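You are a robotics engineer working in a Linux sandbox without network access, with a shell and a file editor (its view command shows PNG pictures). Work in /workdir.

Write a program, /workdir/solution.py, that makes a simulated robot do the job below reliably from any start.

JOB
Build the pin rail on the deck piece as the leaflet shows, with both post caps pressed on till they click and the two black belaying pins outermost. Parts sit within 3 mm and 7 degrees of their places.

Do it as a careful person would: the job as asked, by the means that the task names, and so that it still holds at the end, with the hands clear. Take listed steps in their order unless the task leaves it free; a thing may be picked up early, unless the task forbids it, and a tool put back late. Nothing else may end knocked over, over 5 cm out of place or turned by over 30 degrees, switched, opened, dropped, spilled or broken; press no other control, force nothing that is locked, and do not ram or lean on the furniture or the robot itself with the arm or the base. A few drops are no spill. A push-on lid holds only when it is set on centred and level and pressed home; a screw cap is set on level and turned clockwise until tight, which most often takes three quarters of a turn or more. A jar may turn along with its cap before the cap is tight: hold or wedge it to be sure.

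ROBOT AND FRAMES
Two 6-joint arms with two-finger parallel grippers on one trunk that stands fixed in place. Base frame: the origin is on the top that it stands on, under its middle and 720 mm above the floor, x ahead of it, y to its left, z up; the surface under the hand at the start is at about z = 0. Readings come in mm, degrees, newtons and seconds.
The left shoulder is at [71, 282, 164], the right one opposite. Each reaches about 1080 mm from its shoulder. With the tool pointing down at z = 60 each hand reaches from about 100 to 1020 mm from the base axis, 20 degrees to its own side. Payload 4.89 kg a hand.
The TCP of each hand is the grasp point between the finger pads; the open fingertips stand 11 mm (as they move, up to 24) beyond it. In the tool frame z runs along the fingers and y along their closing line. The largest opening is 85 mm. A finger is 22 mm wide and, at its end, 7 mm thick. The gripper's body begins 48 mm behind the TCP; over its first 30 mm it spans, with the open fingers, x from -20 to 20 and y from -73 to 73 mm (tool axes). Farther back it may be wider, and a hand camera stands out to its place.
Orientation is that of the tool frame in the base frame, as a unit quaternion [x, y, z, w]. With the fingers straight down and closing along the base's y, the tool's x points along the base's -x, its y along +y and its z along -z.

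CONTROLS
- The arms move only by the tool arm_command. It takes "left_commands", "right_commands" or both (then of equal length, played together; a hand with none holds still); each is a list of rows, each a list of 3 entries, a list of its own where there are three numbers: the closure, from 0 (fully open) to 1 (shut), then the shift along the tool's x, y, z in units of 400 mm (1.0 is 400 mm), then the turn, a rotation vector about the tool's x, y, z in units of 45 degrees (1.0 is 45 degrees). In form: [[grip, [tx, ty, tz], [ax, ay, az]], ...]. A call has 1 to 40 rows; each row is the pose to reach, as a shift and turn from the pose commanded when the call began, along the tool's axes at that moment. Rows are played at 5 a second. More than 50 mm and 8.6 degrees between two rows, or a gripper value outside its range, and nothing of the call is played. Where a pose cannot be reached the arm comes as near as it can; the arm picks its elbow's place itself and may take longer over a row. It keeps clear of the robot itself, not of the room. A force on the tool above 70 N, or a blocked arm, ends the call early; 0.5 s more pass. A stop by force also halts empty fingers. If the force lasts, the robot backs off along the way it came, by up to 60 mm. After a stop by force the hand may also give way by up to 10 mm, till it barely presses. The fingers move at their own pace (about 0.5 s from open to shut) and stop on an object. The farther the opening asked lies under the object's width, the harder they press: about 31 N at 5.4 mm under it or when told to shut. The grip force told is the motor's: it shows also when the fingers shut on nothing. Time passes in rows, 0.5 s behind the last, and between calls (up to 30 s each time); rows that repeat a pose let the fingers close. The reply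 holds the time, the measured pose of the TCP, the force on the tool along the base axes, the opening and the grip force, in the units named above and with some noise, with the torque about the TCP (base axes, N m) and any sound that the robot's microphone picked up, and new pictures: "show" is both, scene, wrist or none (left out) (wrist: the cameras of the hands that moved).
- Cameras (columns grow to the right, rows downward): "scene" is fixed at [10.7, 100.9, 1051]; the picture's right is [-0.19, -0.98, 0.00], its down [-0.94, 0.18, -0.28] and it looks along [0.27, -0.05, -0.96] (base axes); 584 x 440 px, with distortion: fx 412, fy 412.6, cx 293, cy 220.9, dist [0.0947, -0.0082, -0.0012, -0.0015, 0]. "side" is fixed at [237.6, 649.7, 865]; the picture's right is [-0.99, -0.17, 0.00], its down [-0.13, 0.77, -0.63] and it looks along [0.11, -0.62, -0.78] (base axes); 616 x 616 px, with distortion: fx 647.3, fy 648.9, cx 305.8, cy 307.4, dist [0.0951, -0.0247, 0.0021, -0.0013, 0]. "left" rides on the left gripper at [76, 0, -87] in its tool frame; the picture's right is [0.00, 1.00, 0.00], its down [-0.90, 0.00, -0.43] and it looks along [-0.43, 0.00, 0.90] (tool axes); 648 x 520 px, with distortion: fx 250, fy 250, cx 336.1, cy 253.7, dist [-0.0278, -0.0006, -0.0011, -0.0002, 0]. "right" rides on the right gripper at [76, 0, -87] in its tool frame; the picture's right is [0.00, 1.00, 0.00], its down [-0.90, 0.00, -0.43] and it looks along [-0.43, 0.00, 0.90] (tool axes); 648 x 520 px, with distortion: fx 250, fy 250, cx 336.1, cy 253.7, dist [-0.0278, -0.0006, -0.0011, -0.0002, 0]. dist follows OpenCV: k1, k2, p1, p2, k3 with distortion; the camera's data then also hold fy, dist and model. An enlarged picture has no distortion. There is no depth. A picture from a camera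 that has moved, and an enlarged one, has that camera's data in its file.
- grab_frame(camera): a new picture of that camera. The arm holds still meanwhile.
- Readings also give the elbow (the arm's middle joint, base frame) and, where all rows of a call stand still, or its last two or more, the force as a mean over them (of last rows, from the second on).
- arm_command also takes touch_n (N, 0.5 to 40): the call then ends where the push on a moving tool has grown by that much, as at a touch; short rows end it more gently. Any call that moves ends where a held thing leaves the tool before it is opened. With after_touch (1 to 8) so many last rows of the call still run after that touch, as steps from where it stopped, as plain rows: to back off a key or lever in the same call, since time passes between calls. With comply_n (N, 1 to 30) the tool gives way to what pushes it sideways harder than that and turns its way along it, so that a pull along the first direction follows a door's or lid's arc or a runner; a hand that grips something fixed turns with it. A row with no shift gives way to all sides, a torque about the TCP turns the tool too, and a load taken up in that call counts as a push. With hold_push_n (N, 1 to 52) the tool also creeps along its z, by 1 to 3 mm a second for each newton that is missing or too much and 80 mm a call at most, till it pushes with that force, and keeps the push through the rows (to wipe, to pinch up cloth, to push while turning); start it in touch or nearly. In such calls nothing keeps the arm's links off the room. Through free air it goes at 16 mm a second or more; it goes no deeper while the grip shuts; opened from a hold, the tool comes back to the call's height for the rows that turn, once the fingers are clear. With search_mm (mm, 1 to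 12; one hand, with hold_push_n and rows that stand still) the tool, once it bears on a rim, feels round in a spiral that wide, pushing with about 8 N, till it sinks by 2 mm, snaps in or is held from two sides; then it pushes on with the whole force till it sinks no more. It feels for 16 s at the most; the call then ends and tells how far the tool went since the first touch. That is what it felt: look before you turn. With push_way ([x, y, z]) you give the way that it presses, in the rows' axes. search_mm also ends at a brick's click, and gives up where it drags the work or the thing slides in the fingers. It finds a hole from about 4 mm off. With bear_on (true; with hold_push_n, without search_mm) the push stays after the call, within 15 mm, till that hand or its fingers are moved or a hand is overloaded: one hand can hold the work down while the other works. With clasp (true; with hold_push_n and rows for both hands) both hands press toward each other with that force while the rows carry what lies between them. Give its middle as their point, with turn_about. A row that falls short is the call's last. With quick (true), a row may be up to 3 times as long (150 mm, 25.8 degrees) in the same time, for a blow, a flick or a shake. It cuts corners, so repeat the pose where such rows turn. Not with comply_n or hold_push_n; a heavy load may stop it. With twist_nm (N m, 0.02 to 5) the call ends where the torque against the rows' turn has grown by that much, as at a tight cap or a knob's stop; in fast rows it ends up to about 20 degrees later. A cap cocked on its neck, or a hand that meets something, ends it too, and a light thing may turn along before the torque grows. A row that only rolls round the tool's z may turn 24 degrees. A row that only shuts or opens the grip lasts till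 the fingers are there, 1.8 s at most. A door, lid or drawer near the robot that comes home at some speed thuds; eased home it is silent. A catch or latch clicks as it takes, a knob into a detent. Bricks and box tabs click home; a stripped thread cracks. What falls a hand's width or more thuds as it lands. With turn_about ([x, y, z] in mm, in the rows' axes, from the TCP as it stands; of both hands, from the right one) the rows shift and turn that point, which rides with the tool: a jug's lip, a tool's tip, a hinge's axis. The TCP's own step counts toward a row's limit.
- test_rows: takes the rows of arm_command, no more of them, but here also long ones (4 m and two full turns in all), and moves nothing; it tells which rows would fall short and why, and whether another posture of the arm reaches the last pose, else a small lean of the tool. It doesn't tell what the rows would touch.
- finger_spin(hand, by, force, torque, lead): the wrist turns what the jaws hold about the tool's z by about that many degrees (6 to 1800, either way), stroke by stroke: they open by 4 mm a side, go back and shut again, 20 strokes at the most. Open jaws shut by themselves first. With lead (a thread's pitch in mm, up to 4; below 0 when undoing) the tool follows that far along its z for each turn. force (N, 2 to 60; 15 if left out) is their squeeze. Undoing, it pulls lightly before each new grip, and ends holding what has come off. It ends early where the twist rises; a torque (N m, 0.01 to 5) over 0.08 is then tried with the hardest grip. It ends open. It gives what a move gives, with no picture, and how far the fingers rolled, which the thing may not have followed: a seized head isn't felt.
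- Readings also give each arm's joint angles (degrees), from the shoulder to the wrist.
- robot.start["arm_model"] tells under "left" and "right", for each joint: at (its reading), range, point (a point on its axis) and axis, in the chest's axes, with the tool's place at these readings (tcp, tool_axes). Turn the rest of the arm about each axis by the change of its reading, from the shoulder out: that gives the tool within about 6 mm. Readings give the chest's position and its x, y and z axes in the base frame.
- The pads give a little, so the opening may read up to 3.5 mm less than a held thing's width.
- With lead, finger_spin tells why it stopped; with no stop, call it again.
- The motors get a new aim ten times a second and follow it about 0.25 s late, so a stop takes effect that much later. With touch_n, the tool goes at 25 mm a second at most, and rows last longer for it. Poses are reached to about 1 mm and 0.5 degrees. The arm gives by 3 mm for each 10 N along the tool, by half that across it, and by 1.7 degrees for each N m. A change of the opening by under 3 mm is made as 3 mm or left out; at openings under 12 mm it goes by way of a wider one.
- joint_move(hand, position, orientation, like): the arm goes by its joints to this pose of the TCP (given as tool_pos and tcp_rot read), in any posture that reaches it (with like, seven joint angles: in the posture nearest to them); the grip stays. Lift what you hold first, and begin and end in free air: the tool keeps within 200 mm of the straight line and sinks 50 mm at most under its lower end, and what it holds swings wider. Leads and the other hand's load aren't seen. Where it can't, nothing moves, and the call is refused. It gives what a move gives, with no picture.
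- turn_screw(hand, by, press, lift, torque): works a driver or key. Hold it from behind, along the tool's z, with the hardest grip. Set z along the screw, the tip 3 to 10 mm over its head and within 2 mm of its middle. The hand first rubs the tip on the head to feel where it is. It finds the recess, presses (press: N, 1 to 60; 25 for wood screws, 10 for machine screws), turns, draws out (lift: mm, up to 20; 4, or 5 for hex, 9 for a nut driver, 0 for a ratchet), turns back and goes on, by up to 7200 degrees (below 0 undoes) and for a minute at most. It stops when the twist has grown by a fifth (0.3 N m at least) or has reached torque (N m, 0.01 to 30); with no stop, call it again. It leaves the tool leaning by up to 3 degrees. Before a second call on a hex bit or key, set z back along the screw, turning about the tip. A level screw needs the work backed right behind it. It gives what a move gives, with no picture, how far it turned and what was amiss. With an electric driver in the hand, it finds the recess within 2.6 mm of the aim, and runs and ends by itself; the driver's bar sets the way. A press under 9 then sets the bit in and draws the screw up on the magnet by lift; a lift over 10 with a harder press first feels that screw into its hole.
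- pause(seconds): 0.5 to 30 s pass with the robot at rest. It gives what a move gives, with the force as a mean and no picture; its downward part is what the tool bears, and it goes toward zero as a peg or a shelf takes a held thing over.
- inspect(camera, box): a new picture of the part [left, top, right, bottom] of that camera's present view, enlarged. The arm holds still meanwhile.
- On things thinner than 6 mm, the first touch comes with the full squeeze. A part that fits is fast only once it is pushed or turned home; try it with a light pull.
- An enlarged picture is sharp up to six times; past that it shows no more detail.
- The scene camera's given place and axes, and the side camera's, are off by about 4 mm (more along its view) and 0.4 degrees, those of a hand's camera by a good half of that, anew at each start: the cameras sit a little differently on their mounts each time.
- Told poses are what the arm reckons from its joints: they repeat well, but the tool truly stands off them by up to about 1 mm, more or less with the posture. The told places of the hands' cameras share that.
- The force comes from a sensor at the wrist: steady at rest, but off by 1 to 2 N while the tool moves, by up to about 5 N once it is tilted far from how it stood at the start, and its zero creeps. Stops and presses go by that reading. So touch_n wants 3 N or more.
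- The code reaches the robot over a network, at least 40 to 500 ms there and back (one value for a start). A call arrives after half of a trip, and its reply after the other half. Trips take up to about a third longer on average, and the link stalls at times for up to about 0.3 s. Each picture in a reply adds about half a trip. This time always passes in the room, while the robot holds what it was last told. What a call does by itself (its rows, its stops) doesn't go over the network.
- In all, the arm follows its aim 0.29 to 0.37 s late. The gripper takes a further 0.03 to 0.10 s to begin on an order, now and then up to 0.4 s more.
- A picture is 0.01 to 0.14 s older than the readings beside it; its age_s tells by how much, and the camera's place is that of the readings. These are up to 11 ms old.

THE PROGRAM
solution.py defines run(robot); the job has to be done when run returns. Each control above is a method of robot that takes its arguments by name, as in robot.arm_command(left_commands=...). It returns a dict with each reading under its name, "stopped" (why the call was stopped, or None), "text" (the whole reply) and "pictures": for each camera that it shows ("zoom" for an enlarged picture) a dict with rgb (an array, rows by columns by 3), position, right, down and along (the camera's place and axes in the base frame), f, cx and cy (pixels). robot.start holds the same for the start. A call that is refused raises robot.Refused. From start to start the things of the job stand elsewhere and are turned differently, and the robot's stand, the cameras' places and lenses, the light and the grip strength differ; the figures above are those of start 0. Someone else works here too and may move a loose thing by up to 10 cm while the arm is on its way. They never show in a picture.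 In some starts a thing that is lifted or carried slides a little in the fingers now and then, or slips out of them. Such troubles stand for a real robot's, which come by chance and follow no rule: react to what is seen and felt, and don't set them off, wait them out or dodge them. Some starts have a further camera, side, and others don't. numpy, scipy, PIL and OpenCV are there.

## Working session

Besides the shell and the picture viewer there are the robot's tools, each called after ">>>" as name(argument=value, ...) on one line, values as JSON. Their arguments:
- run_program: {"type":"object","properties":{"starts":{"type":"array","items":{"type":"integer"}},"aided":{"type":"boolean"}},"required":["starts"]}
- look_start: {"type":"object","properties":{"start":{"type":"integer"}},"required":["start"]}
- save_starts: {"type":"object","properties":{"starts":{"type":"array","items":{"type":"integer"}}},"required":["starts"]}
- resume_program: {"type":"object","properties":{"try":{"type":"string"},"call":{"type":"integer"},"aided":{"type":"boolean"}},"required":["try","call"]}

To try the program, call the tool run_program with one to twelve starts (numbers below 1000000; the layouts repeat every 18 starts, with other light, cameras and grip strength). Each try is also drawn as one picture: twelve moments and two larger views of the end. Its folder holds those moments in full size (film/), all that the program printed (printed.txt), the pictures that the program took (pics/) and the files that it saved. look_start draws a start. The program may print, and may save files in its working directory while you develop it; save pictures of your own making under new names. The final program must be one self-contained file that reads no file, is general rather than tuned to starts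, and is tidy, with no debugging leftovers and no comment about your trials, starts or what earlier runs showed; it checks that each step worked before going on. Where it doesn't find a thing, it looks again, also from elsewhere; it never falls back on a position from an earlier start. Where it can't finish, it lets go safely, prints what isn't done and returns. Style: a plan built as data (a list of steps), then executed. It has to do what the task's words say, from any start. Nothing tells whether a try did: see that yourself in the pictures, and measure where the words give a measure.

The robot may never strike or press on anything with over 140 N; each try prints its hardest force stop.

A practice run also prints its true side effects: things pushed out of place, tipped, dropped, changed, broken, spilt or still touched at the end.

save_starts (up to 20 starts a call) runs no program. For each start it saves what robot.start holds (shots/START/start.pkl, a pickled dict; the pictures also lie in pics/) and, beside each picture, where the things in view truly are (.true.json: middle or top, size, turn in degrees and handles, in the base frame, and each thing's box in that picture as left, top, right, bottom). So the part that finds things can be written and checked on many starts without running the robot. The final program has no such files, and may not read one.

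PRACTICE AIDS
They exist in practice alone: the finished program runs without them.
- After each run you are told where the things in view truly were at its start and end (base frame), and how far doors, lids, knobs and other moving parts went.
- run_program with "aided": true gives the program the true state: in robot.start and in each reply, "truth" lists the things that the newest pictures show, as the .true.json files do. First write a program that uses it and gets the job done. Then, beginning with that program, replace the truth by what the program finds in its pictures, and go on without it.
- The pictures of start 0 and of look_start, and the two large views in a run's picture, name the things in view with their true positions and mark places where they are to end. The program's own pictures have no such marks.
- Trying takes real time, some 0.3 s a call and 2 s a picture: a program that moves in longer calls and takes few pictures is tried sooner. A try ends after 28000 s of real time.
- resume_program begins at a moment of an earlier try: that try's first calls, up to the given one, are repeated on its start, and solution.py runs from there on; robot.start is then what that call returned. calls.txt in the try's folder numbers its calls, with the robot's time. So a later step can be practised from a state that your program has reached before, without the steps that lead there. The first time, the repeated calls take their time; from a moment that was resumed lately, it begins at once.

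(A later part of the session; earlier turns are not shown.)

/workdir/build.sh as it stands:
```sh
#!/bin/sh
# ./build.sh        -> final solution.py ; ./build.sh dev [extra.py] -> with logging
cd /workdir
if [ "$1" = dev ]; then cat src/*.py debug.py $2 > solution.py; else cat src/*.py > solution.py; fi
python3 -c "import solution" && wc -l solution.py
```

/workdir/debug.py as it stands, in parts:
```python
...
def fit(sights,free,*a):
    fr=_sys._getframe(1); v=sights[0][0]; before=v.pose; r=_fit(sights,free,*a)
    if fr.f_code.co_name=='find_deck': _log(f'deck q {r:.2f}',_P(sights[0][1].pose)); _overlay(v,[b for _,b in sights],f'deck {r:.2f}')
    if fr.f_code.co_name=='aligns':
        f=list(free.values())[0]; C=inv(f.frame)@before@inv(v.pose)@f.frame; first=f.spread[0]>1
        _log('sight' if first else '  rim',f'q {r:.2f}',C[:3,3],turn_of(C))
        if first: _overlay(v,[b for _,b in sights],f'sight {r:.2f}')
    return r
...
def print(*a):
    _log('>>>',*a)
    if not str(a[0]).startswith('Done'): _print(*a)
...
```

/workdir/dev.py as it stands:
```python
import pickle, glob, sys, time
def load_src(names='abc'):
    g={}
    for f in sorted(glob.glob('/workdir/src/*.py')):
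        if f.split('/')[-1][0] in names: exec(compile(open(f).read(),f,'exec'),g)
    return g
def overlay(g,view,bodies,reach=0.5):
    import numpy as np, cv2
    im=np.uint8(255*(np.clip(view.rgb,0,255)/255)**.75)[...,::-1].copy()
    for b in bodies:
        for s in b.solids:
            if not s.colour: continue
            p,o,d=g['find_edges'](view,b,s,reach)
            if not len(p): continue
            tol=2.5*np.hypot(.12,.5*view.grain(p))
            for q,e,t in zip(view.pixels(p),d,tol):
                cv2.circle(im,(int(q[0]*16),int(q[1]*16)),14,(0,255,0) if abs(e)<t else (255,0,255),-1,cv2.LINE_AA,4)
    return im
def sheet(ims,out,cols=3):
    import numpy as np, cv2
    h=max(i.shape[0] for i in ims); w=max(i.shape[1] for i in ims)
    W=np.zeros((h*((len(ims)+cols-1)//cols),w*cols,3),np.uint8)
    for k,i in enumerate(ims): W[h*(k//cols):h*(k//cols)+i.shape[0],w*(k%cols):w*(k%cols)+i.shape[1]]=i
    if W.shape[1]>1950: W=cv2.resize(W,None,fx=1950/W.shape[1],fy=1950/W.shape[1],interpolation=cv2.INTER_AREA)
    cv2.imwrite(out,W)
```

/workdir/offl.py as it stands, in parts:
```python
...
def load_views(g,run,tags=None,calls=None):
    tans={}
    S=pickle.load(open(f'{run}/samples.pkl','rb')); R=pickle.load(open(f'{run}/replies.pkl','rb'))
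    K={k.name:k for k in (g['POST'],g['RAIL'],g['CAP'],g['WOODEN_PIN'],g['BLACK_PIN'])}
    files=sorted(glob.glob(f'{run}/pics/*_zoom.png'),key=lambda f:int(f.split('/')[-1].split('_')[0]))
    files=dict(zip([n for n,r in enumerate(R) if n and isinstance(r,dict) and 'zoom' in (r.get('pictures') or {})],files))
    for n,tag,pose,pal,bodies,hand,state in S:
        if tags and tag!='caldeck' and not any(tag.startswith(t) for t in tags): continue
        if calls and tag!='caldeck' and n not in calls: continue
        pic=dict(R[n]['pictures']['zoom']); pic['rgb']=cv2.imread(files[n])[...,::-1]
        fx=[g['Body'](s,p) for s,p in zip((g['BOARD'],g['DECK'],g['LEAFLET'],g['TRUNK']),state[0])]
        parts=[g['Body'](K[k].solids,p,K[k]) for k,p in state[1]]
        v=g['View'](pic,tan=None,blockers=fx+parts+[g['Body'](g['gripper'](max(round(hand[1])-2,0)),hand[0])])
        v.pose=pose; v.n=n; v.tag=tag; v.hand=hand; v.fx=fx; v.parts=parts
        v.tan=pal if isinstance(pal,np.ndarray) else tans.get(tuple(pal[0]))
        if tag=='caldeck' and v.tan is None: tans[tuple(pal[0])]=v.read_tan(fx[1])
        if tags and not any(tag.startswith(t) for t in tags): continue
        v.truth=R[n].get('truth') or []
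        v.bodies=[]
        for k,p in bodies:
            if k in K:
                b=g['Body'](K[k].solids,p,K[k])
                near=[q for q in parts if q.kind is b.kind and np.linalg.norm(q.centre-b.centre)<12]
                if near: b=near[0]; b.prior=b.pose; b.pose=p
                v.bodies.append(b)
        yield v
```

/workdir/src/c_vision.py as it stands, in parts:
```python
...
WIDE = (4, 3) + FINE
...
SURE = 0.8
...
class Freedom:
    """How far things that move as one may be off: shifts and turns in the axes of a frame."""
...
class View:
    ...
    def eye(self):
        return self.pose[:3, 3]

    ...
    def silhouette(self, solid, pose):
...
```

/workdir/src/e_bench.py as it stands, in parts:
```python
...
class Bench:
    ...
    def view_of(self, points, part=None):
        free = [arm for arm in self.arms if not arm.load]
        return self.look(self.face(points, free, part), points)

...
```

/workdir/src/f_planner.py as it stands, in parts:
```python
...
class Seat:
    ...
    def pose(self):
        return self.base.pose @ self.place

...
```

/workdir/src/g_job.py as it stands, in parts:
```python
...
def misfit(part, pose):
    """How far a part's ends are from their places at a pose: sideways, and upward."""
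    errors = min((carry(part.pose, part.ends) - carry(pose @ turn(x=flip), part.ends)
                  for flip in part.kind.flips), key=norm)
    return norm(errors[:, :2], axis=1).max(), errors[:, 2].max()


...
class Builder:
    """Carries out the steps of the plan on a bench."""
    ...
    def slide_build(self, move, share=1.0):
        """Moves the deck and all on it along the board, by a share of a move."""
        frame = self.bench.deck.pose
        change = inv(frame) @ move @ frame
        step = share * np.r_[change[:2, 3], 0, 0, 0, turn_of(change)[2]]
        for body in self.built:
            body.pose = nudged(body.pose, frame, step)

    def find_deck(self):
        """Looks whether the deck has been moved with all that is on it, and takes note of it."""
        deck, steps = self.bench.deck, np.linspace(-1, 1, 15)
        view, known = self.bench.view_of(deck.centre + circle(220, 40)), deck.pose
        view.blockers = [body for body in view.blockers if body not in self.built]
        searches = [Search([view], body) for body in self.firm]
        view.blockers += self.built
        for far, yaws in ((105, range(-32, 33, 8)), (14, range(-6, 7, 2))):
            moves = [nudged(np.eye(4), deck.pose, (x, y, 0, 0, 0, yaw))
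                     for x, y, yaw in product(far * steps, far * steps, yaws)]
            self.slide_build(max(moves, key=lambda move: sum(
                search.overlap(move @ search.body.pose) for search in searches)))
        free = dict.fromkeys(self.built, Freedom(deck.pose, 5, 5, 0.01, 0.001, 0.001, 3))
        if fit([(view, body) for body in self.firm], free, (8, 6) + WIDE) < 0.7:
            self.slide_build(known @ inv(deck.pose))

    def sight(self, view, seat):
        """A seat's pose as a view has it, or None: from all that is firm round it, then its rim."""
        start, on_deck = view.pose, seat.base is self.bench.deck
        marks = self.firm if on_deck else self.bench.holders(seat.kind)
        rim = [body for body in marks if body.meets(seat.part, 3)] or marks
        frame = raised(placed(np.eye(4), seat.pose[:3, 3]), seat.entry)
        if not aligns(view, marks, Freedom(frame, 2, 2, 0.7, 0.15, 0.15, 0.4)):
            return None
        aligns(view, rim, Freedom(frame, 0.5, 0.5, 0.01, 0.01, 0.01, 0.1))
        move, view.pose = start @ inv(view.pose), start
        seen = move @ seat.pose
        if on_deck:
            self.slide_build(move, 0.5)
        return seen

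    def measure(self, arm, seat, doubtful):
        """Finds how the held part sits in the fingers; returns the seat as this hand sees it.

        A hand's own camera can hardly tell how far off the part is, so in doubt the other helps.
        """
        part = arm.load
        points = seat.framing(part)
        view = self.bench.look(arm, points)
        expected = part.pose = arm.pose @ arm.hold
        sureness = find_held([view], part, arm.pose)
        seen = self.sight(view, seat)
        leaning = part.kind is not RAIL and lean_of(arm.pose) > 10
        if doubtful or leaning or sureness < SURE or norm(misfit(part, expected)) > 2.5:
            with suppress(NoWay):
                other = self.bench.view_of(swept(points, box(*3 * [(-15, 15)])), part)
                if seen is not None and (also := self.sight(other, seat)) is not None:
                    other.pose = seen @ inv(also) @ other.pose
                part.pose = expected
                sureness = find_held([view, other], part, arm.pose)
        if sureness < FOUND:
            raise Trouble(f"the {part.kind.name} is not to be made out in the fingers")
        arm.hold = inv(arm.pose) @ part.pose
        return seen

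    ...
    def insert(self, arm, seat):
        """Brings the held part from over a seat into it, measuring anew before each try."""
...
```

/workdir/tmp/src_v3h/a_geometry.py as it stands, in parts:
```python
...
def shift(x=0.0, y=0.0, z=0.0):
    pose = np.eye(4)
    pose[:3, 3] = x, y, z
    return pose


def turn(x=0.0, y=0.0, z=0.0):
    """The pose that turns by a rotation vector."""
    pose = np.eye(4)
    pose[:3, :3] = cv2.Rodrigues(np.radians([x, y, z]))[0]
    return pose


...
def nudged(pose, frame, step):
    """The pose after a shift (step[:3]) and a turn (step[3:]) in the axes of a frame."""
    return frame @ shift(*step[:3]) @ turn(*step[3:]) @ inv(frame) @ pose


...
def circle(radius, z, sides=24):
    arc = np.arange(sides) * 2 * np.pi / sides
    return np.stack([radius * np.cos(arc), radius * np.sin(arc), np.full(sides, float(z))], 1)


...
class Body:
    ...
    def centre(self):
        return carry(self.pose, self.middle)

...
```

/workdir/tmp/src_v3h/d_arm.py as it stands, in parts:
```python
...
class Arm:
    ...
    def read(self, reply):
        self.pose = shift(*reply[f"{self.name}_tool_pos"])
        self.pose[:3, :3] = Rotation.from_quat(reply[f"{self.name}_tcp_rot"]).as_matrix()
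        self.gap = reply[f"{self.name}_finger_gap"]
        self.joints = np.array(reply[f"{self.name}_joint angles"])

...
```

View /workdir/tmp/m.jpg

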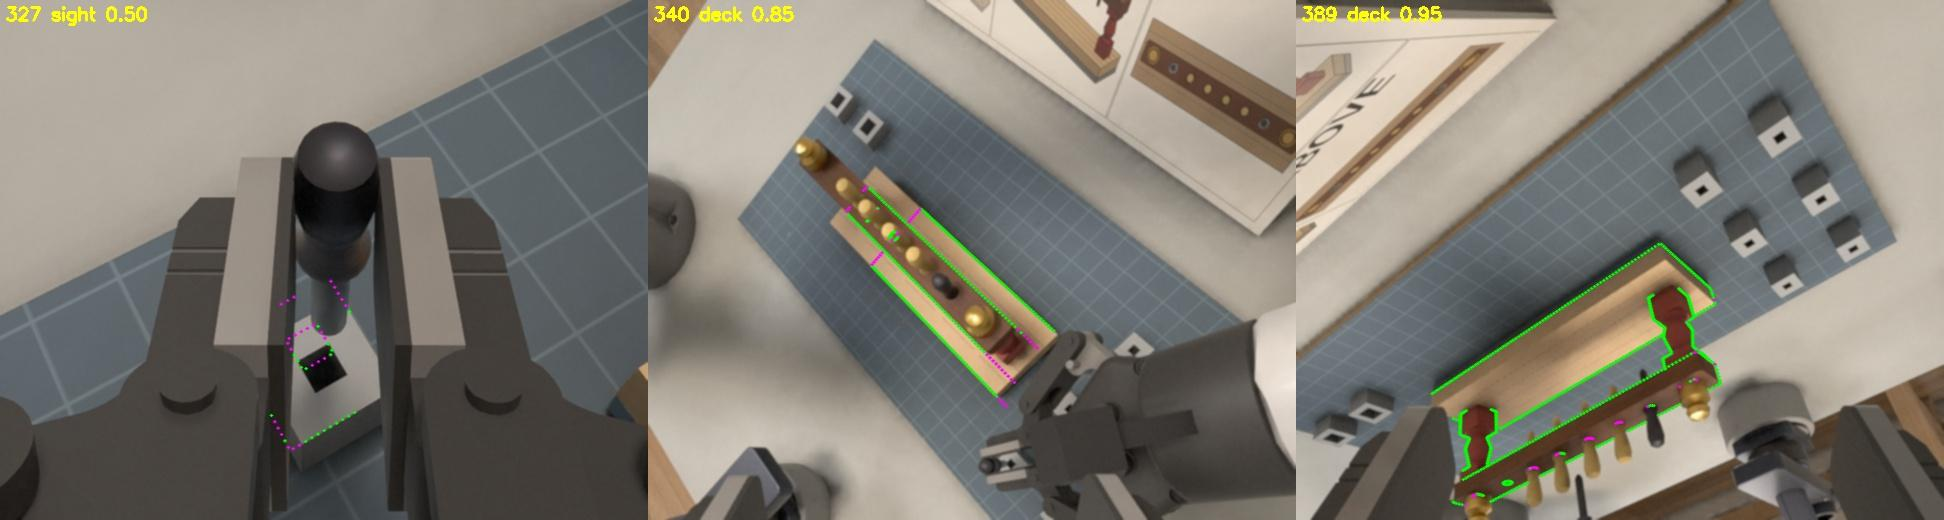

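```bash
cd /workdir && python3 - <<'EOF'
def sub(f,a,b):
    s=open(f).read(); assert s.count(a)==1,(f,a,s.count(a)); open(f,'w').write(s.replace(a,b))
s=open('src/g_job.py').read()
a=s.index('    def find_deck(self):'); b=s.index('    def sight(self, view, seat):')
s=s[:a]+'''    def find_deck(self):
        """Looks whether the deck has been moved with all that is on it, and takes note of it."""
        def overlap(move):
            votes = np.zeros_like(evidence[deck])
            for body, own in evidence.items():
                np.copyto(votes, own, where=view.silhouette(body.solids[0], move @ body.pose))
            return votes.sum()

        def refine():
            free = dict.fromkeys(self.built, Freedom(deck.pose, 5, 5, 0.01, 0.001, 0.001, 3))
            return fit([(view, body) for body in self.firm], free, (8, 6) + WIDE), deck.pose

        deck, steps = self.bench.deck, np.linspace(-1, 1, 15)
        view = self.bench.view_of(deck.centre + circle(220, 40))
        view.blockers = [body for body in view.blockers if body not in self.built]
        evidence = {body: view.evidence(body, view.pose[:3, 2]) for body in self.built}
        view.blockers += self.built
        results = [(0.7, deck.pose), refine()]
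        for far, yaws in ((105, range(-32, 33, 8)), (14, range(-6, 7, 2))):
            self.slide_build(max((nudged(np.eye(4), deck.pose, (x, y, 0, 0, 0, yaw)) for x, y, yaw
                                  in product(far * steps, far * steps, yaws)), key=overlap))
        results.append(refine())
        self.slide_build(max(results, key=lambda result: result[0])[1] @ inv(deck.pose))

'''+s[b:]
open('src/g_job.py','w').write(s)
sub('src/g_job.py','''        if doubtful or leaning or sureness < SURE or norm(misfit(part, expected)) > 2.5:
''','''        if (doubtful or leaning or seen is None or sureness < SURE
                or norm(misfit(part, expected)) > 2.5):
''')
sub('src/g_job.py','''                if seen is not None and (also := self.sight(other, seat)) is not None:
''','''                if (also := self.sight(other, seat)) is not None:
                    seen = also if seen is None else seen
''')
sub('debug.py',"co_name=='find_deck'","co_name=='refine'")
EOF
cat > tmp/t_deck.py <<'EOF'
import sys; sys.path.insert(0,'/workdir')
from offl import *
g=load_src('abcdefg'); globals().update({k:v for k,v in g.items() if not k.startswith('__')})
np.set_printoptions(precision=1,suppress=True)
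BC={**dict.fromkeys((0,4,6,8,9,11),(340,0)),**dict.fromkeys((1,2,5),(340,-50)),3:(240,0),**dict.fromkeys((7,10,14),(340,100)),12:(290,-50),**dict.fromkeys((13,15,16),(290,50)),17:(240,50)}
rng=np.random.default_rng(0); n=bad=0; t=time.time()
for run in sys.argv[1:]:
    c=np.array(BC[int(run.split('start')[1])%18])-(10,0)
    for v in list(load_views(g,run,['deck']))[:3]:
        for moved in (0,1):
            class Bn: pass
            b=Bn(); b.deck=v.fx[1]; b.view_of=lambda *a:v; B=Builder(b)
            on=[p for p in v.parts if abs((inv(b.deck.pose)@p.pose)[0,3])<4 and p.centre[2]>65 and p.centre[2]<135]
            B.done=dict(enumerate(sorted(on,key=lambda p:p.centre[2])))
            want=shift(*c+moved*rng.uniform(-70,70,2),35)@turn(z=moved*rng.uniform(-15,15)); B.slide_build(want@inv(b.deck.pose))
            B.find_deck(); e=b.deck.pose[:2,3]-c; n+=1
            if norm(e)>3: bad+=1; print(run[5:],v.n,len(on),moved,want[:2,3]-c,'->',e,flush=True)
print(n,'tests',bad,'bad',f'{(time.time()-t)/n:.1f}s each')
EOF
export OMP_NUM_THREADS=1 OPENBLAS_NUM_THREADS=1
(timeout 570 python3 tmp/t_deck.py runs/052_start232 runs/045_start2{12,14,15,16,17,18,19,20,21,22,23} > tmp/m1.txt 2>&1 & timeout 570 python3 tmp/t_deck.py $(ls -d runs/026_* | head -9) > tmp/m2.txt 2>&1; wait); tail -n 20 tmp/m1.txt tmp/m2.txt
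```

```text
==> tmp/m1.txt <==
052_start232 316 10 1 [-67.7  43.9] -> [-67.7  43.9]
052_start232 340 10 1 [60.9 44.2] -> [60.9 44.2]
052_start232 389 10 1 [-45.4  50.8] -> [-45.4  50.8]
22 tests 3 bad 2.5s each

==> tmp/m2.txt <==
026_start48 252 1 0 [0. 0.] -> [-3.1  0.5]
026_start48 252 4 1 [60.9 44.2] -> [-3.1  0.5]
026_start56 363 6 1 [-52.6  23.9] -> [-52.6  23.9]
026_start64 77 1 1 [-19.9  10. ] -> [-19.9  10. ]
026_start65 684 10 1 [-36.5  52.7] -> [-36.5  52.7]
30 tests 5 bad 2.6s each
```

```bash
cd /workdir && sed -i 's/^rng=np.random.default_rng(0); n=bad=0/Q=[]; _f=fit\ndef f2(s,*a): r=_f(s,*a); Q.append((round(float(r),2),s[0][1].pose[:2,3].round(),round(turn_of(s[0][1].pose)[2]))); return r\ng["fit"]=f2\n&/; s/,e,flush=True/,e,Q[-2:],c,flush=True/' tmp/t_deck.py; export OMP_NUM_THREADS=1 OPENBLAS_NUM_THREADS=1; python3 tmp/t_deck.py runs/052_start232 runs/026_start{56,64,65}
```

```text
052_start232 316 10 1 [-67.7  43.9] -> [-67.7  43.9] [(0.16, array([215.,  89.]), 14), (0.21, array([ 68., 154.]), -23)] [280  50]
052_start232 340 10 1 [60.9 44.2] -> [60.9 44.2] [(0.16, array([339.,  91.]), -12), (0.18, array([474., 170.]), 28)] [280  50]
052_start232 389 10 1 [-45.4  50.8] -> [-45.4  50.8] [(0.14, array([238., 102.]), 1), (0.25, array([298., 213.]), 33)] [280  50]
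026_start56 363 6 1 [-52.6  23.9] -> [-52.6  23.9] [(0.17, array([277., -21.]), 6), (0.67, array([330., -49.]), 0)] [330 -50]
026_start64 77 1 1 [31.   3.5] -> [31.   3.5] [(0.2, array([360., 103.]), -4), (0.63, array([331., 100.]), 0)] [330 100]
026_start65 684 10 1 [ 54.6 -38.2] -> [ 54.6 -38.2] [(0.27, array([385., -38.]), 4), (0.67, array([331.,   0.]), 0)] [330   0]
20 tests 6 bad 3.0s each
```

```bash
cd /workdir && python3 - <<'EOF'
def sub(f,a,b):
    s=open(f).read(); assert s.count(a)==1,(f,a,s.count(a)); open(f,'w').write(s.replace(a,b))
sub('src/g_job.py','            return votes.sum()\n','            return np.maximum(votes, -0.2).sum()\n')
sub('src/g_job.py','results = [(0.7, deck.pose), refine()]','results = [(0.6, deck.pose), refine()]')
EOF
export OMP_NUM_THREADS=1 OPENBLAS_NUM_THREADS=1
(timeout 570 python3 tmp/t_deck.py runs/052_start232 runs/045_start2{12,14,15,16,17,18,19,20,21,22,23} runs/052_start232 > tmp/m1.txt 2>&1 & timeout 570 python3 tmp/t_deck.py $(ls -d runs/026_*) $(ls -d runs/026_*) > tmp/m2.txt 2>&1; wait); tail -n 12 tmp/m1.txt tmp/m2.txt | cut -c1-200
```

```text
==> tmp/m1.txt <==
052_start232 316 10 1 [-67.7  43.9] -> [-67.7  43.9] [(0.16, array([215.,  89.]), 14), (0.14, array([ 85., 150.]), -24)] [280  50]
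052_start232 340 10 1 [60.9 44.2] -> [60.9 44.2] [(0.18, array([339.,  90.]), -12), (0.15, array([443., 182.]), 19)] [280  50]
052_start232 389 10 1 [-45.4  50.8] -> [-45.4  50.8] [(0.13, array([238., 102.]), 1), (0.08, array([360., 102.]), 15)] [280  50]
052_start232 316 10 1 [-55.2  18.1] -> [-55.2  18.1] [(0.22, array([224.,  61.]), 12), (0.22, array([ 86., 144.]), -28)] [280  50]
052_start232 340 10 1 [-10.5  16.8] -> [-10.5  16.8] [(0.12, array([272.,  70.]), 14), (0.16, array([377., 159.]), -27)] [280  50]
052_start232 389 10 1 [-0.4  4.1] -> [-0.4  4.1] [(0.11, array([283.,  49.]), 8), (0.17, array([382., -56.]), 35)] [280  50]
28 tests 6 bad 3.0s each

==> tmp/m2.txt <==
026_start48 252 1 0 [0. 0.] -> [-3.1  0.5] [(0.99, array([277., -49.]), 0), (0.99, array([277., -49.]), 0)] [280 -50]
026_start48 252 4 1 [60.9 44.2] -> [-3.1  0.5] [(0.23, array([341.,  -8.]), -15), (0.97, array([277., -49.]), 0)] [280 -50]
026_start64 77 1 1 [-19.9  10. ] -> [-19.9  10. ] [(0.23, array([310., 115.]), -9), (0.52, array([331., 113.]), 0)] [330 100]
026_start71 225 5 0 [0. 0.] -> [3.5 2.1] [(0.86, array([234.,  52.]), 0), (0.86, array([234.,  52.]), 0)] [230  50]
026_start71 225 5 1 [  8.7 -33.8] -> [3.5 2.1] [(0.34, array([236.,  13.]), -6), (0.86, array([234.,  52.]), 0)] [230  50]
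026_start48 252 1 0 [0. 0.] -> [-3.1  0.5] [(0.99, array([277., -49.]), 0), (0.99, array([277., -49.]), 0)] [280 -50]
026_start48 252 4 1 [13.1 48.8] -> [-3.1  0.5] [(0.25, array([290.,  -4.]), -10), (0.97, array([277., -49.]), 0)] [280 -50]
026_start64 77 1 1 [ 69.3 -25.8] -> [ 69.3 -25.8] [(0.25, array([400.,  70.]), -12), (0.48, array([331., 105.]), 0)] [330 100]
026_start71 225 5 0 [0. 0.] -> [3.5 2.1] [(0.86, array([234.,  52.]), 0), (0.86, array([234.,  52.]), 0)] [230  50]
026_start71 225 5 1 [-10.8  52.9] -> [3.5 2.1] [(0.27, array([221., 105.]), -12), (0.86, array([234.,  52.]), 0)] [230  50]
88 tests 10 bad 2.2s each
```

```bash
cd /workdir && python3 - <<'EOF'
s=open('offl.py').read()
s=s.replace("(r.get('pictures') or {})],files))","(r.get('pictures') or {})][::-1],files[::-1]))"); open('offl.py','w').write(s)
EOF
export OMP_NUM_THREADS=1; ls runs/052_start232/pics/*zoom.png | wc -l; python3 tmp/t_deck.py runs/052_start232 runs/052_start232 | cut -c1-200; ./build.sh dev x_res.py; grep -c "348.\|347.39" x_res.py
```

```text
58
12 tests 0 bad 3.5s each
2212 solution.py
1
```

>>> resume_program(try="048_start225", call=832)

```text
start 225: the program ran to its end; ended at 1866 s after 262 calls; force stops 0; side effects: none; picture: runs/053_start225/film.png
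truly, at the start (base frame, mm): bitt post middle [390.0, 175.0, 60.0], turned -90.0 degrees; bitt post middle [390.0, 230.0, 60.0], turned -90.0 degrees; pin rail middle [238.0, 85.0, 16.0], turned 80.0 degrees; iron belaying pin middle [395.0, -230.0, 40.0], turned -90.0 degrees; wooden belaying pin middle [395.0, -175.0, 40.0], turned -90.0 degrees; wooden belaying pin middle [330.0, -175.0, 40.0], turned -90.0 degrees; wooden belaying pin middle [330.0, -230.0, 40.0], turned -90.0 degrees; wooden belaying pin middle [265.0, -230.0, 40.0], turned -90.0 degrees; iron belaying pin middle [265.0, -175.0, 40.0], turned -90.0 degrees; post cap middle [366.0, 274.0, 12.0], turned 73.0 degrees; post cap middle [271.0, 257.0, 21.0], turned 50.0 degrees; pin rail leaflet middle [616.0, 3.0, 133.0], turned -86.0 degrees; deck piece middle [330.0, 0.0, 22.0], turned -90.0 degrees; pin rail board middle [340.0, 0.0, 16.0], turned -90.0 degrees
truly, at the end (base frame, mm): bitt post middle [330.0, -104.0, 71.0], turned -90.0 degrees; bitt post middle [330.0, 104.0, 71.0], turned -90.0 degrees; pin rail middle [330.0, 1.0, 107.0], turned 90.0 degrees; iron belaying pin middle [330.0, -69.0, 113.0], turned -135.0 degrees; wooden belaying pin middle [330.0, -41.0, 113.0], turned -105.0 degrees; wooden belaying pin middle [330.0, -13.0, 113.0], turned 139.0 degrees; wooden belaying pin middle [330.0, 15.0, 113.0], turned -46.0 degrees; wooden belaying pin middle [330.0, 42.0, 113.0], turned -45.0 degrees; iron belaying pin middle [330.0, 71.0, 113.0], turned -30.0 degrees; post cap middle [330.0, 104.0, 126.0], turned 41.0 degrees; post cap middle [330.0, -104.0, 126.0], turned 47.0 degrees; pin rail leaflet middle [616.0, 3.0, 133.0], turned -86.0 degrees
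13 of 13
```

```bash
cd /workdir && ls && awk 'length>100' src/*.py | head; wc -l src/*.py; cat build.sh; python3 -m pyflakes --version
```

```text
L.sh
base.py
build.sh
debug.py
dev.py
ed.py
ex1.py
ex10.py
ex2.py
ex3.py
ex4.py
ex5.py
ex6.py
ex6h.py
ex7h.py
ex8.py
ex9.py
fake.py
lg.py
mc.py
mc2.py
mc3.py
mcs.sh
mkres.py
mkres2.py
mont.py
odd.py
offl.py
pics
runs
shots
solution.py
src
start0
tmp
x_both.py
x_deck.py
x_drop.py
x_res.py
x_stroke.py
x_tmp.py
  215 src/a_geometry.py
  127 src/b_models.py
  403 src/c_vision.py
  300 src/d_arm.py
  289 src/e_bench.py
  306 src/f_planner.py
  446 src/g_job.py
 2086 total
#!/bin/sh
# ./build.sh        -> final solution.py ; ./build.sh dev [extra.py] -> with logging
cd /workdir
if [ "$1" = dev ]; then cat src/*.py debug.py $2 > solution.py; else cat src/*.py > solution.py; fi
python3 -c "import solution" && wc -l solution.py
python3.13: No module named pyflakes
```

```bash
cd /workdir && cat src/a_geometry.py src/b_models.py
```

```text
"""Builds the pin rail: two posts, the rail, two pressed-on caps and six belaying pins.

The parts are known by shape and colour. Their outlines are fitted to the pictures of
the hand cameras, and every move is checked against the model of the bench that results.
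Lengths are in mm and angles in degrees; a pose is a 4 x 4 matrix in the base frame.
"""
from collections import namedtuple
from contextlib import suppress
from functools import lru_cache
from itertools import islice, product

import cv2
import numpy as np
from numpy.linalg import inv, norm
from scipy.optimize import minimize
from scipy.spatial import ConvexHull
from scipy.spatial.transform import Rotation

# ---------------------------------------------------------------- geometry

UP = np.array([0.0, 0.0, 1.0])


def shift(x=0.0, y=0.0, z=0.0):
    pose = np.eye(4)
    pose[:3, 3] = x, y, z
    return pose


def turn(x=0.0, y=0.0, z=0.0):
    """The pose that turns by a rotation vector."""
    pose = np.eye(4)
    pose[:3, :3] = cv2.Rodrigues(np.radians([x, y, z]))[0]
    return pose


def turn_of(pose):
    return Rotation.from_matrix(pose[:3, :3]).as_rotvec(degrees=True)


def carry(pose, points):
    return np.asarray(points) @ pose[:3, :3].T + pose[:3, 3]


def placed(pose, point):
    """The same orientation at another point."""
    return shift(*(point - pose[:3, 3])) @ pose


def raised(pose, height):
    return shift(z=height) @ pose


def nudged(pose, frame, step):
    """The pose after a shift (step[:3]) and a turn (step[3:]) in the axes of a frame."""
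    return frame @ shift(*step[:3]) @ turn(*step[3:]) @ inv(frame) @ pose


def unit(vectors):
    return vectors / (norm(vectors, axis=-1, keepdims=True) + 1e-12)


def dot(a, b):
    return (a * b).sum(-1)


def angle(a, b):
    return np.degrees(np.arccos(np.clip(unit(a) @ unit(b), -1, 1)))


def swing(a, b):
    """The smallest turn that takes direction a to direction b."""
    return turn(*unit(np.cross(a, b)) * angle(a, b))


def apart(a, b):
    """The distance and the angle between two poses."""
    return norm(a[:3, 3] - b[:3, 3]), norm(turn_of(inv(a) @ b))


def between(a, b, share):
    """The pose that lies a share of the straight way from one pose to another."""
    return shift(*(b - a)[:3, 3] * share) @ a @ turn(*turn_of(inv(a) @ b) * share)


def box(xs, ys, zs):
    return np.array(list(product(xs, ys, zs)), float)


def square(half, z):
    return np.array([[half, half, z], [-half, half, z], [-half, -half, z], [half, -half, z]], float)


def circle(radius, z, sides=24):
    arc = np.arange(sides) * 2 * np.pi / sides
    return np.stack([radius * np.cos(arc), radius * np.sin(arc), np.full(sides, float(z))], 1)


def lathe(ring, *profiles):
    """One convex piece for each profile of (radius, z) pairs."""
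    return [np.vstack([ring(*level) for level in profile]) for profile in profiles]


def swept(points, offsets):
    return (points[:, None] + np.asarray(offsets, float)).reshape(-1, 3)


class Solid:
    """A union of convex pieces of one colour, with sample points along its edges.

    Rims are rings of points, anticlockwise as seen from outside: the edges of holes, and ridges.
    """

    def __init__(self, pieces, colour=None, spacing=1.5, rims=()):
        self.pieces, self.colour = pieces, colour
        self.corners = np.vstack(pieces)
        self.splits = np.cumsum([len(piece) for piece in pieces])[:-1]
        self.low, self.high = self.corners.min(0), self.corners.max(0)
        planes, edges = [], []
        for piece in pieces:
            hull = ConvexHull(piece)
            normals = hull.equations[:, :3]
            planes.append(np.unique(hull.equations.round(5), axis=0))
            for face, k in product(range(len(normals)), range(3)):
                other = hull.neighbors[face, k]
                if face < other and normals[face] @ normals[other] < 0.9999:
                    a, b = piece[np.delete(hull.simplices[face], k)]
                    edges.append((a, b, normals[face], normals[other], False))
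        for ring in rims:
            normal = unit(np.cross(ring[1] - ring[0], ring[2] - ring[1]))
            for a, b in zip(ring, np.roll(ring, -1, 0)):
                edges.append((a, b, normal, unit(np.cross(normal, b - a)), True))
        self.planes = np.vstack(planes)
        self.firsts = np.cumsum([0] + [len(group) for group in planes[:-1]])
        samples = []
        for a, b, one, two, rim in edges:
            count = int(np.ceil(norm(b - a) / (1.5 if rim else spacing)))
            samples += [(a + (b - a) * (k + 0.5) / count, unit(b - a), one, two, rim)
                        for k in range(count)]
        self.points, self.tangents, self.one, self.two, self.rim = map(np.array, zip(*samples))

    def distance(self, points, reach):
        """The distance of each point from the solid, negative inside, and at most reach."""
        result = np.full(len(points), float(reach))
        near = ((points > self.low - reach) & (points < self.high + reach)).all(1)
        if near.any():
            heights = points[near] @ self.planes[:, :3].T + self.planes[:, 3]
            result[near] = np.maximum.reduceat(heights, self.firsts, 1).min(1)
        return np.minimum(result, reach)

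    def entry(self, eye, points):
        """The share of the way from the eye to each point at which the solid is entered."""
        slopes = (points - eye) @ self.planes[:, :3].T + 1e-12
        shares = -(self.planes[:, :3] @ eye + self.planes[:, 3]) / slopes
        first = np.maximum.reduceat(np.where(slopes < 0, shares, -np.inf), self.firsts, 1)
        last = np.minimum.reduceat(np.where(slopes > 0, shares, np.inf), self.firsts, 1)
        return np.where((first < last) & (first > 0), first, np.inf).min(1)

    def outline(self, eye):
        """Points on the outline and on the rims, and the way out at each."""
        rays = unit(self.points - eye)
        one, two = dot(self.one, rays), dot(self.two, rays)
        keep = np.where(self.rim, one < -0.3, one * two < 0)
        points, rim = self.points[keep], self.rim[keep]
        out = unit(np.cross(self.tangents[keep], rays[keep]))
        out *= np.sign(dot(out, self.two[keep] + self.one[keep] * ~rim[:, None]))[:, None]
        free = self.entry(eye, points + 0.1 * out) >= np.where(rim, 0.995, np.inf)
        return points[free], out[free], rim[free]


class Body:
    """Solids at a pose; a part of the kit also has a kind."""

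    def __init__(self, solids, pose=np.eye(4), kind=None):
        self.solids, self.pose, self.kind = solids, pose, kind
        self.corners = np.vstack([solid.corners for solid in solids])
        self.middle = (self.corners.min(0) + self.corners.max(0)) / 2
        self.radius = norm(self.corners - self.middle, axis=1).max()
        self.ends = box((0,), (0,), (self.corners[:, 2].min(), self.corners[:, 2].max()))

    @property
    def centre(self):
        return carry(self.pose, self.middle)

    @property
    def extent(self):
        return carry(self.pose, self.corners)

    @property
    def points(self):
        return carry(self.pose, np.vstack([self.corners] + [solid.points for solid in self.solids]))

    def at(self, pose):
        return Body(self.solids, pose, self.kind)

    def distance(self, points, reach):
        local = carry(inv(self.pose), points)
        return np.min([solid.distance(local, reach) for solid in self.solids], 0)

    def clears(self, points, margin):
        return self.distance(points, margin).min() >= margin

    def hides(self, eye, points):
        back = inv(self.pose)
        eye, points = carry(back, eye), carry(back, points)
        return np.min([solid.entry(eye, points) for solid in self.solids], 0) < 0.99

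    def meets(self, other, margin):
        """Whether two bodies come nearer to each other than the margin."""
        mine, theirs = self.extent, other.extent
        if max((mine.min(0) - theirs.max(0)).max(), (theirs.min(0) - mine.max(0)).max()) > margin:
            return False
        return not (other.clears(self.points, margin) and self.clears(other.points, margin))


# ---------------------------------------------------------------- the kit and the robot

BOARD_TOP = 9.0
DECK_ON_BOARD = shift(x=-10, z=26)
MORTISES = (-104, 104)
PIN_HOLES = (-70, -42, -14, 14, 42, 70)
CAP_HEIGHT = 24.4


def block(half, low, high, bevel=0.6):
    """A square block with eased edges."""
    inner = (bevel - half, half - bevel)
    return swept(box(inner, inner, (low + bevel, high - bevel)),
                 np.vstack([np.eye(3), -np.eye(3)]) * bevel)


def post_solids():
    blocks = [block(11, 15, 36), block(11, 70, 80)]
    tenons = lathe(square, [(5.5, 0), (7, 1.5), (7, 15)], [(6, 80), (6, 92.5), (4.5, 94)])
    turning = lathe(circle, [(10, 36), (7, 40)], [(7, 40), (10.5, 50), (7, 66)],
                    [(7, 66), (10, 70)])
    stud = lathe(circle, [(3, 94), (3, 100.5), (1.8, 102.2)])
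    return [Solid(blocks + tenons + turning, "red"), Solid(stud, "brass", 0.8)]


def rail_solids():
    """The rail lies along z; its holes run along x."""
    faces = [turn(y=90), turn(y=-90)]
    bar = carry(faces[0], swept(box((-117, 117), (-10, 10), (-7, 7)), circle(3, 0, 12)))
    holes = [square(6.35, 7) + (at, 0, 0) for at in MORTISES]
    holes += [circle(3.3, 7, 16) + (at, 0, 0) for at in PIN_HOLES]
    return [Solid([bar], "brown", 3, [carry(face, ring) for face in faces for ring in holes])]


def cap_solids():
    shoulder, belly, crown = ridges = (10, 12), (8, 18.4), (6.5, 22.4)
    pieces = lathe(circle, [(10, 0), shoulder, (6, 14.4)],
                   [(6, 14.4), belly, crown, (2, CAP_HEIGHT)])
    return [Solid(pieces, "brass", rims=[circle(*ridge) for ridge in ridges])]


def pin_solids(colour):
    return [Solid(lathe(circle, [(1.4, 0), (3, 3), (3, 32)], [(5.5, 32), (5.5, 34), (3.8, 37)],
                        [(3.8, 37), (6, 53), (4.8, 59), (1.8, 61)]), colour)]


def holders(spots, half, height, bore):
    """The sockets on the board in which parts stand upright."""
    solid = Solid(lathe(square, [(half, 0), (half, height)]), "grey", rims=[square(bore, height)])
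    return [Body([solid], shift(x, y)) for x, y in spots]


# A kind of part has its long axis along z.
#   spins and flips: the turns about z and about x that leave it the same
#   grips: where along z it is held for seating, and depth: how far from the fingertips
#   push: the force in N that ends its descent into a seat
#   holders: the sockets in which it can stand, in the board's frame
Kind = namedtuple("Kind", "name solids spins flips grips depth push holders")
ROUND = range(0, 360, 30)
POST = Kind("post", post_solids(), (0, 90, 180, 270), (0,), (75,), 19, 12,
            holders([(50, 175), (50, 230)], 13, 12, 7.3))
RAIL = Kind("rail", rail_solids(), (0, 180), (0, 180), (0, 18, -18, 36, -36, 55, -55), 5, 8, [])
CAP = Kind("cap", cap_solids(), ROUND, (0,), (6, 9), 4, 6, [])
WOODEN_PIN = Kind("wooden pin", pin_solids("yellow"), ROUND, (0,), (52,), 13, 4,
                  holders(product((-75, -10, 55), (-175, -230)), 10, 22, 3.3))
BLACK_PIN = WOODEN_PIN._replace(name="black pin", solids=pin_solids("black"))

BOARD = [Solid([box((-125, 125), (-260, 260), (-0.5, 0))], "blue", 8),
         Solid([box((-125, 125), (-260, 260), (-BOARD_TOP, -0.5))]
               + [holder.extent for holder in POST.holders + WOODEN_PIN.holders], None, 5)]
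DECK = [Solid([box((-35, 35), (-125, 125), (-16, 0))], "tan", 3,
              [square(7.2, 0) + (0, at, 0) for at in MORTISES]),
        Solid([box((-35, 35), (-125, 125), (-26, -16))], None, 5)]
SHEET = np.array([[-96, -210, 3], [-96, 210, 3], [56, 210, 265], [56, -210, 265]], float)
# The leaflet on its stand, with some room to spare, and the foot of its sloping sheet.
LEAFLET = [Solid([swept(np.vstack([SHEET[2:], box((-80, 97), (-210, 210), (0, 30))]),
                        square(5, 0))], None, 10)]
LEAFLET_FOOT = [Solid([np.vstack([box((-98,), (-215, 215), (0, 3)),
                                  box((-85,), (-215, 215), (0, 30))])], None, 10)]
TRUNK = [Solid(lathe(circle, [(52, 0), (52, 80)])
               + [box((-100, 78), (-32, 32), (75, 115)),
                  swept(square(22, 0), [(-12, 0, 110), (-130, 0, 620)])], None, 8)]

OPEN = 85
DOWN = turn(y=180)
LINK_RADIUS = 60
RIGHT_WALL = -515


def room(front, right):
    """The bench top, and the nearest that the walls of its corner can be."""
    across, along, high = (-900, 900), (-400, 1200), (0, 900)
    return [Body([Solid([slab], None, 400)]) for slab in (
        box(along, across, (-200, 0)), box((front, front + 400), across, high),
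        box(along, (right - 400, right), high))]


def fingertip(gap):
    """How far the fingertips stand beyond the TCP at an opening."""
    return np.sqrt(57.15 ** 2 - (gap / 2 - 5.2) ** 2) - 32.8


def pads(gap):
    """The two finger plates as they look, with their rounded tips."""
    tip, rounding = fingertip(gap), carry(turn(x=90), circle(5, 0))
    faces = (gap / 2, gap / 2 + 6.5)
    plate = np.vstack([swept(box((-6, 6), faces, (tip - 5,)), rounding),
                       box((-11, 11), faces, (tip - 37.5,))])
    return [Solid([plate, plate * (1, -1, 1)], "finger", 1.0)]


@lru_cache(maxsize=None)
def gripper(gap):
    """The room that the hand takes up: the finger plates, and the rest."""
    tip, y = fingertip(gap), gap / 2
    plate = box((-11, 11), (y, y + 7), (tip - 38, tip))
    finger = [box((-9, 9), (y + 6, y + 14), (tip - 40, tip - 5)),
              np.vstack([box((-20, 20), (y + 2, y + 14), (tip - 37,)),
                         box((-20, 20), (y + 31,), (tip - 42,)),
                         box((-20, 20), (8, 62 + y / 4), (tip - 84, tip - 102))])]
    rest = [box((-20, 20), (-20, 20), (-85, -48)), box((-58, 0), (-19, 19), (-124, -83)),
            np.vstack([circle(40, -78, 12), circle(40, -170, 12)]),
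            box((38, 101), (-17, 17), (-130, -85))]
    return [Solid([plate, plate * (1, -1, 1)], None, 2.5),
            Solid(finger + [piece * (1, -1, 1) for piece in finger] + rest, None, 5)]
```

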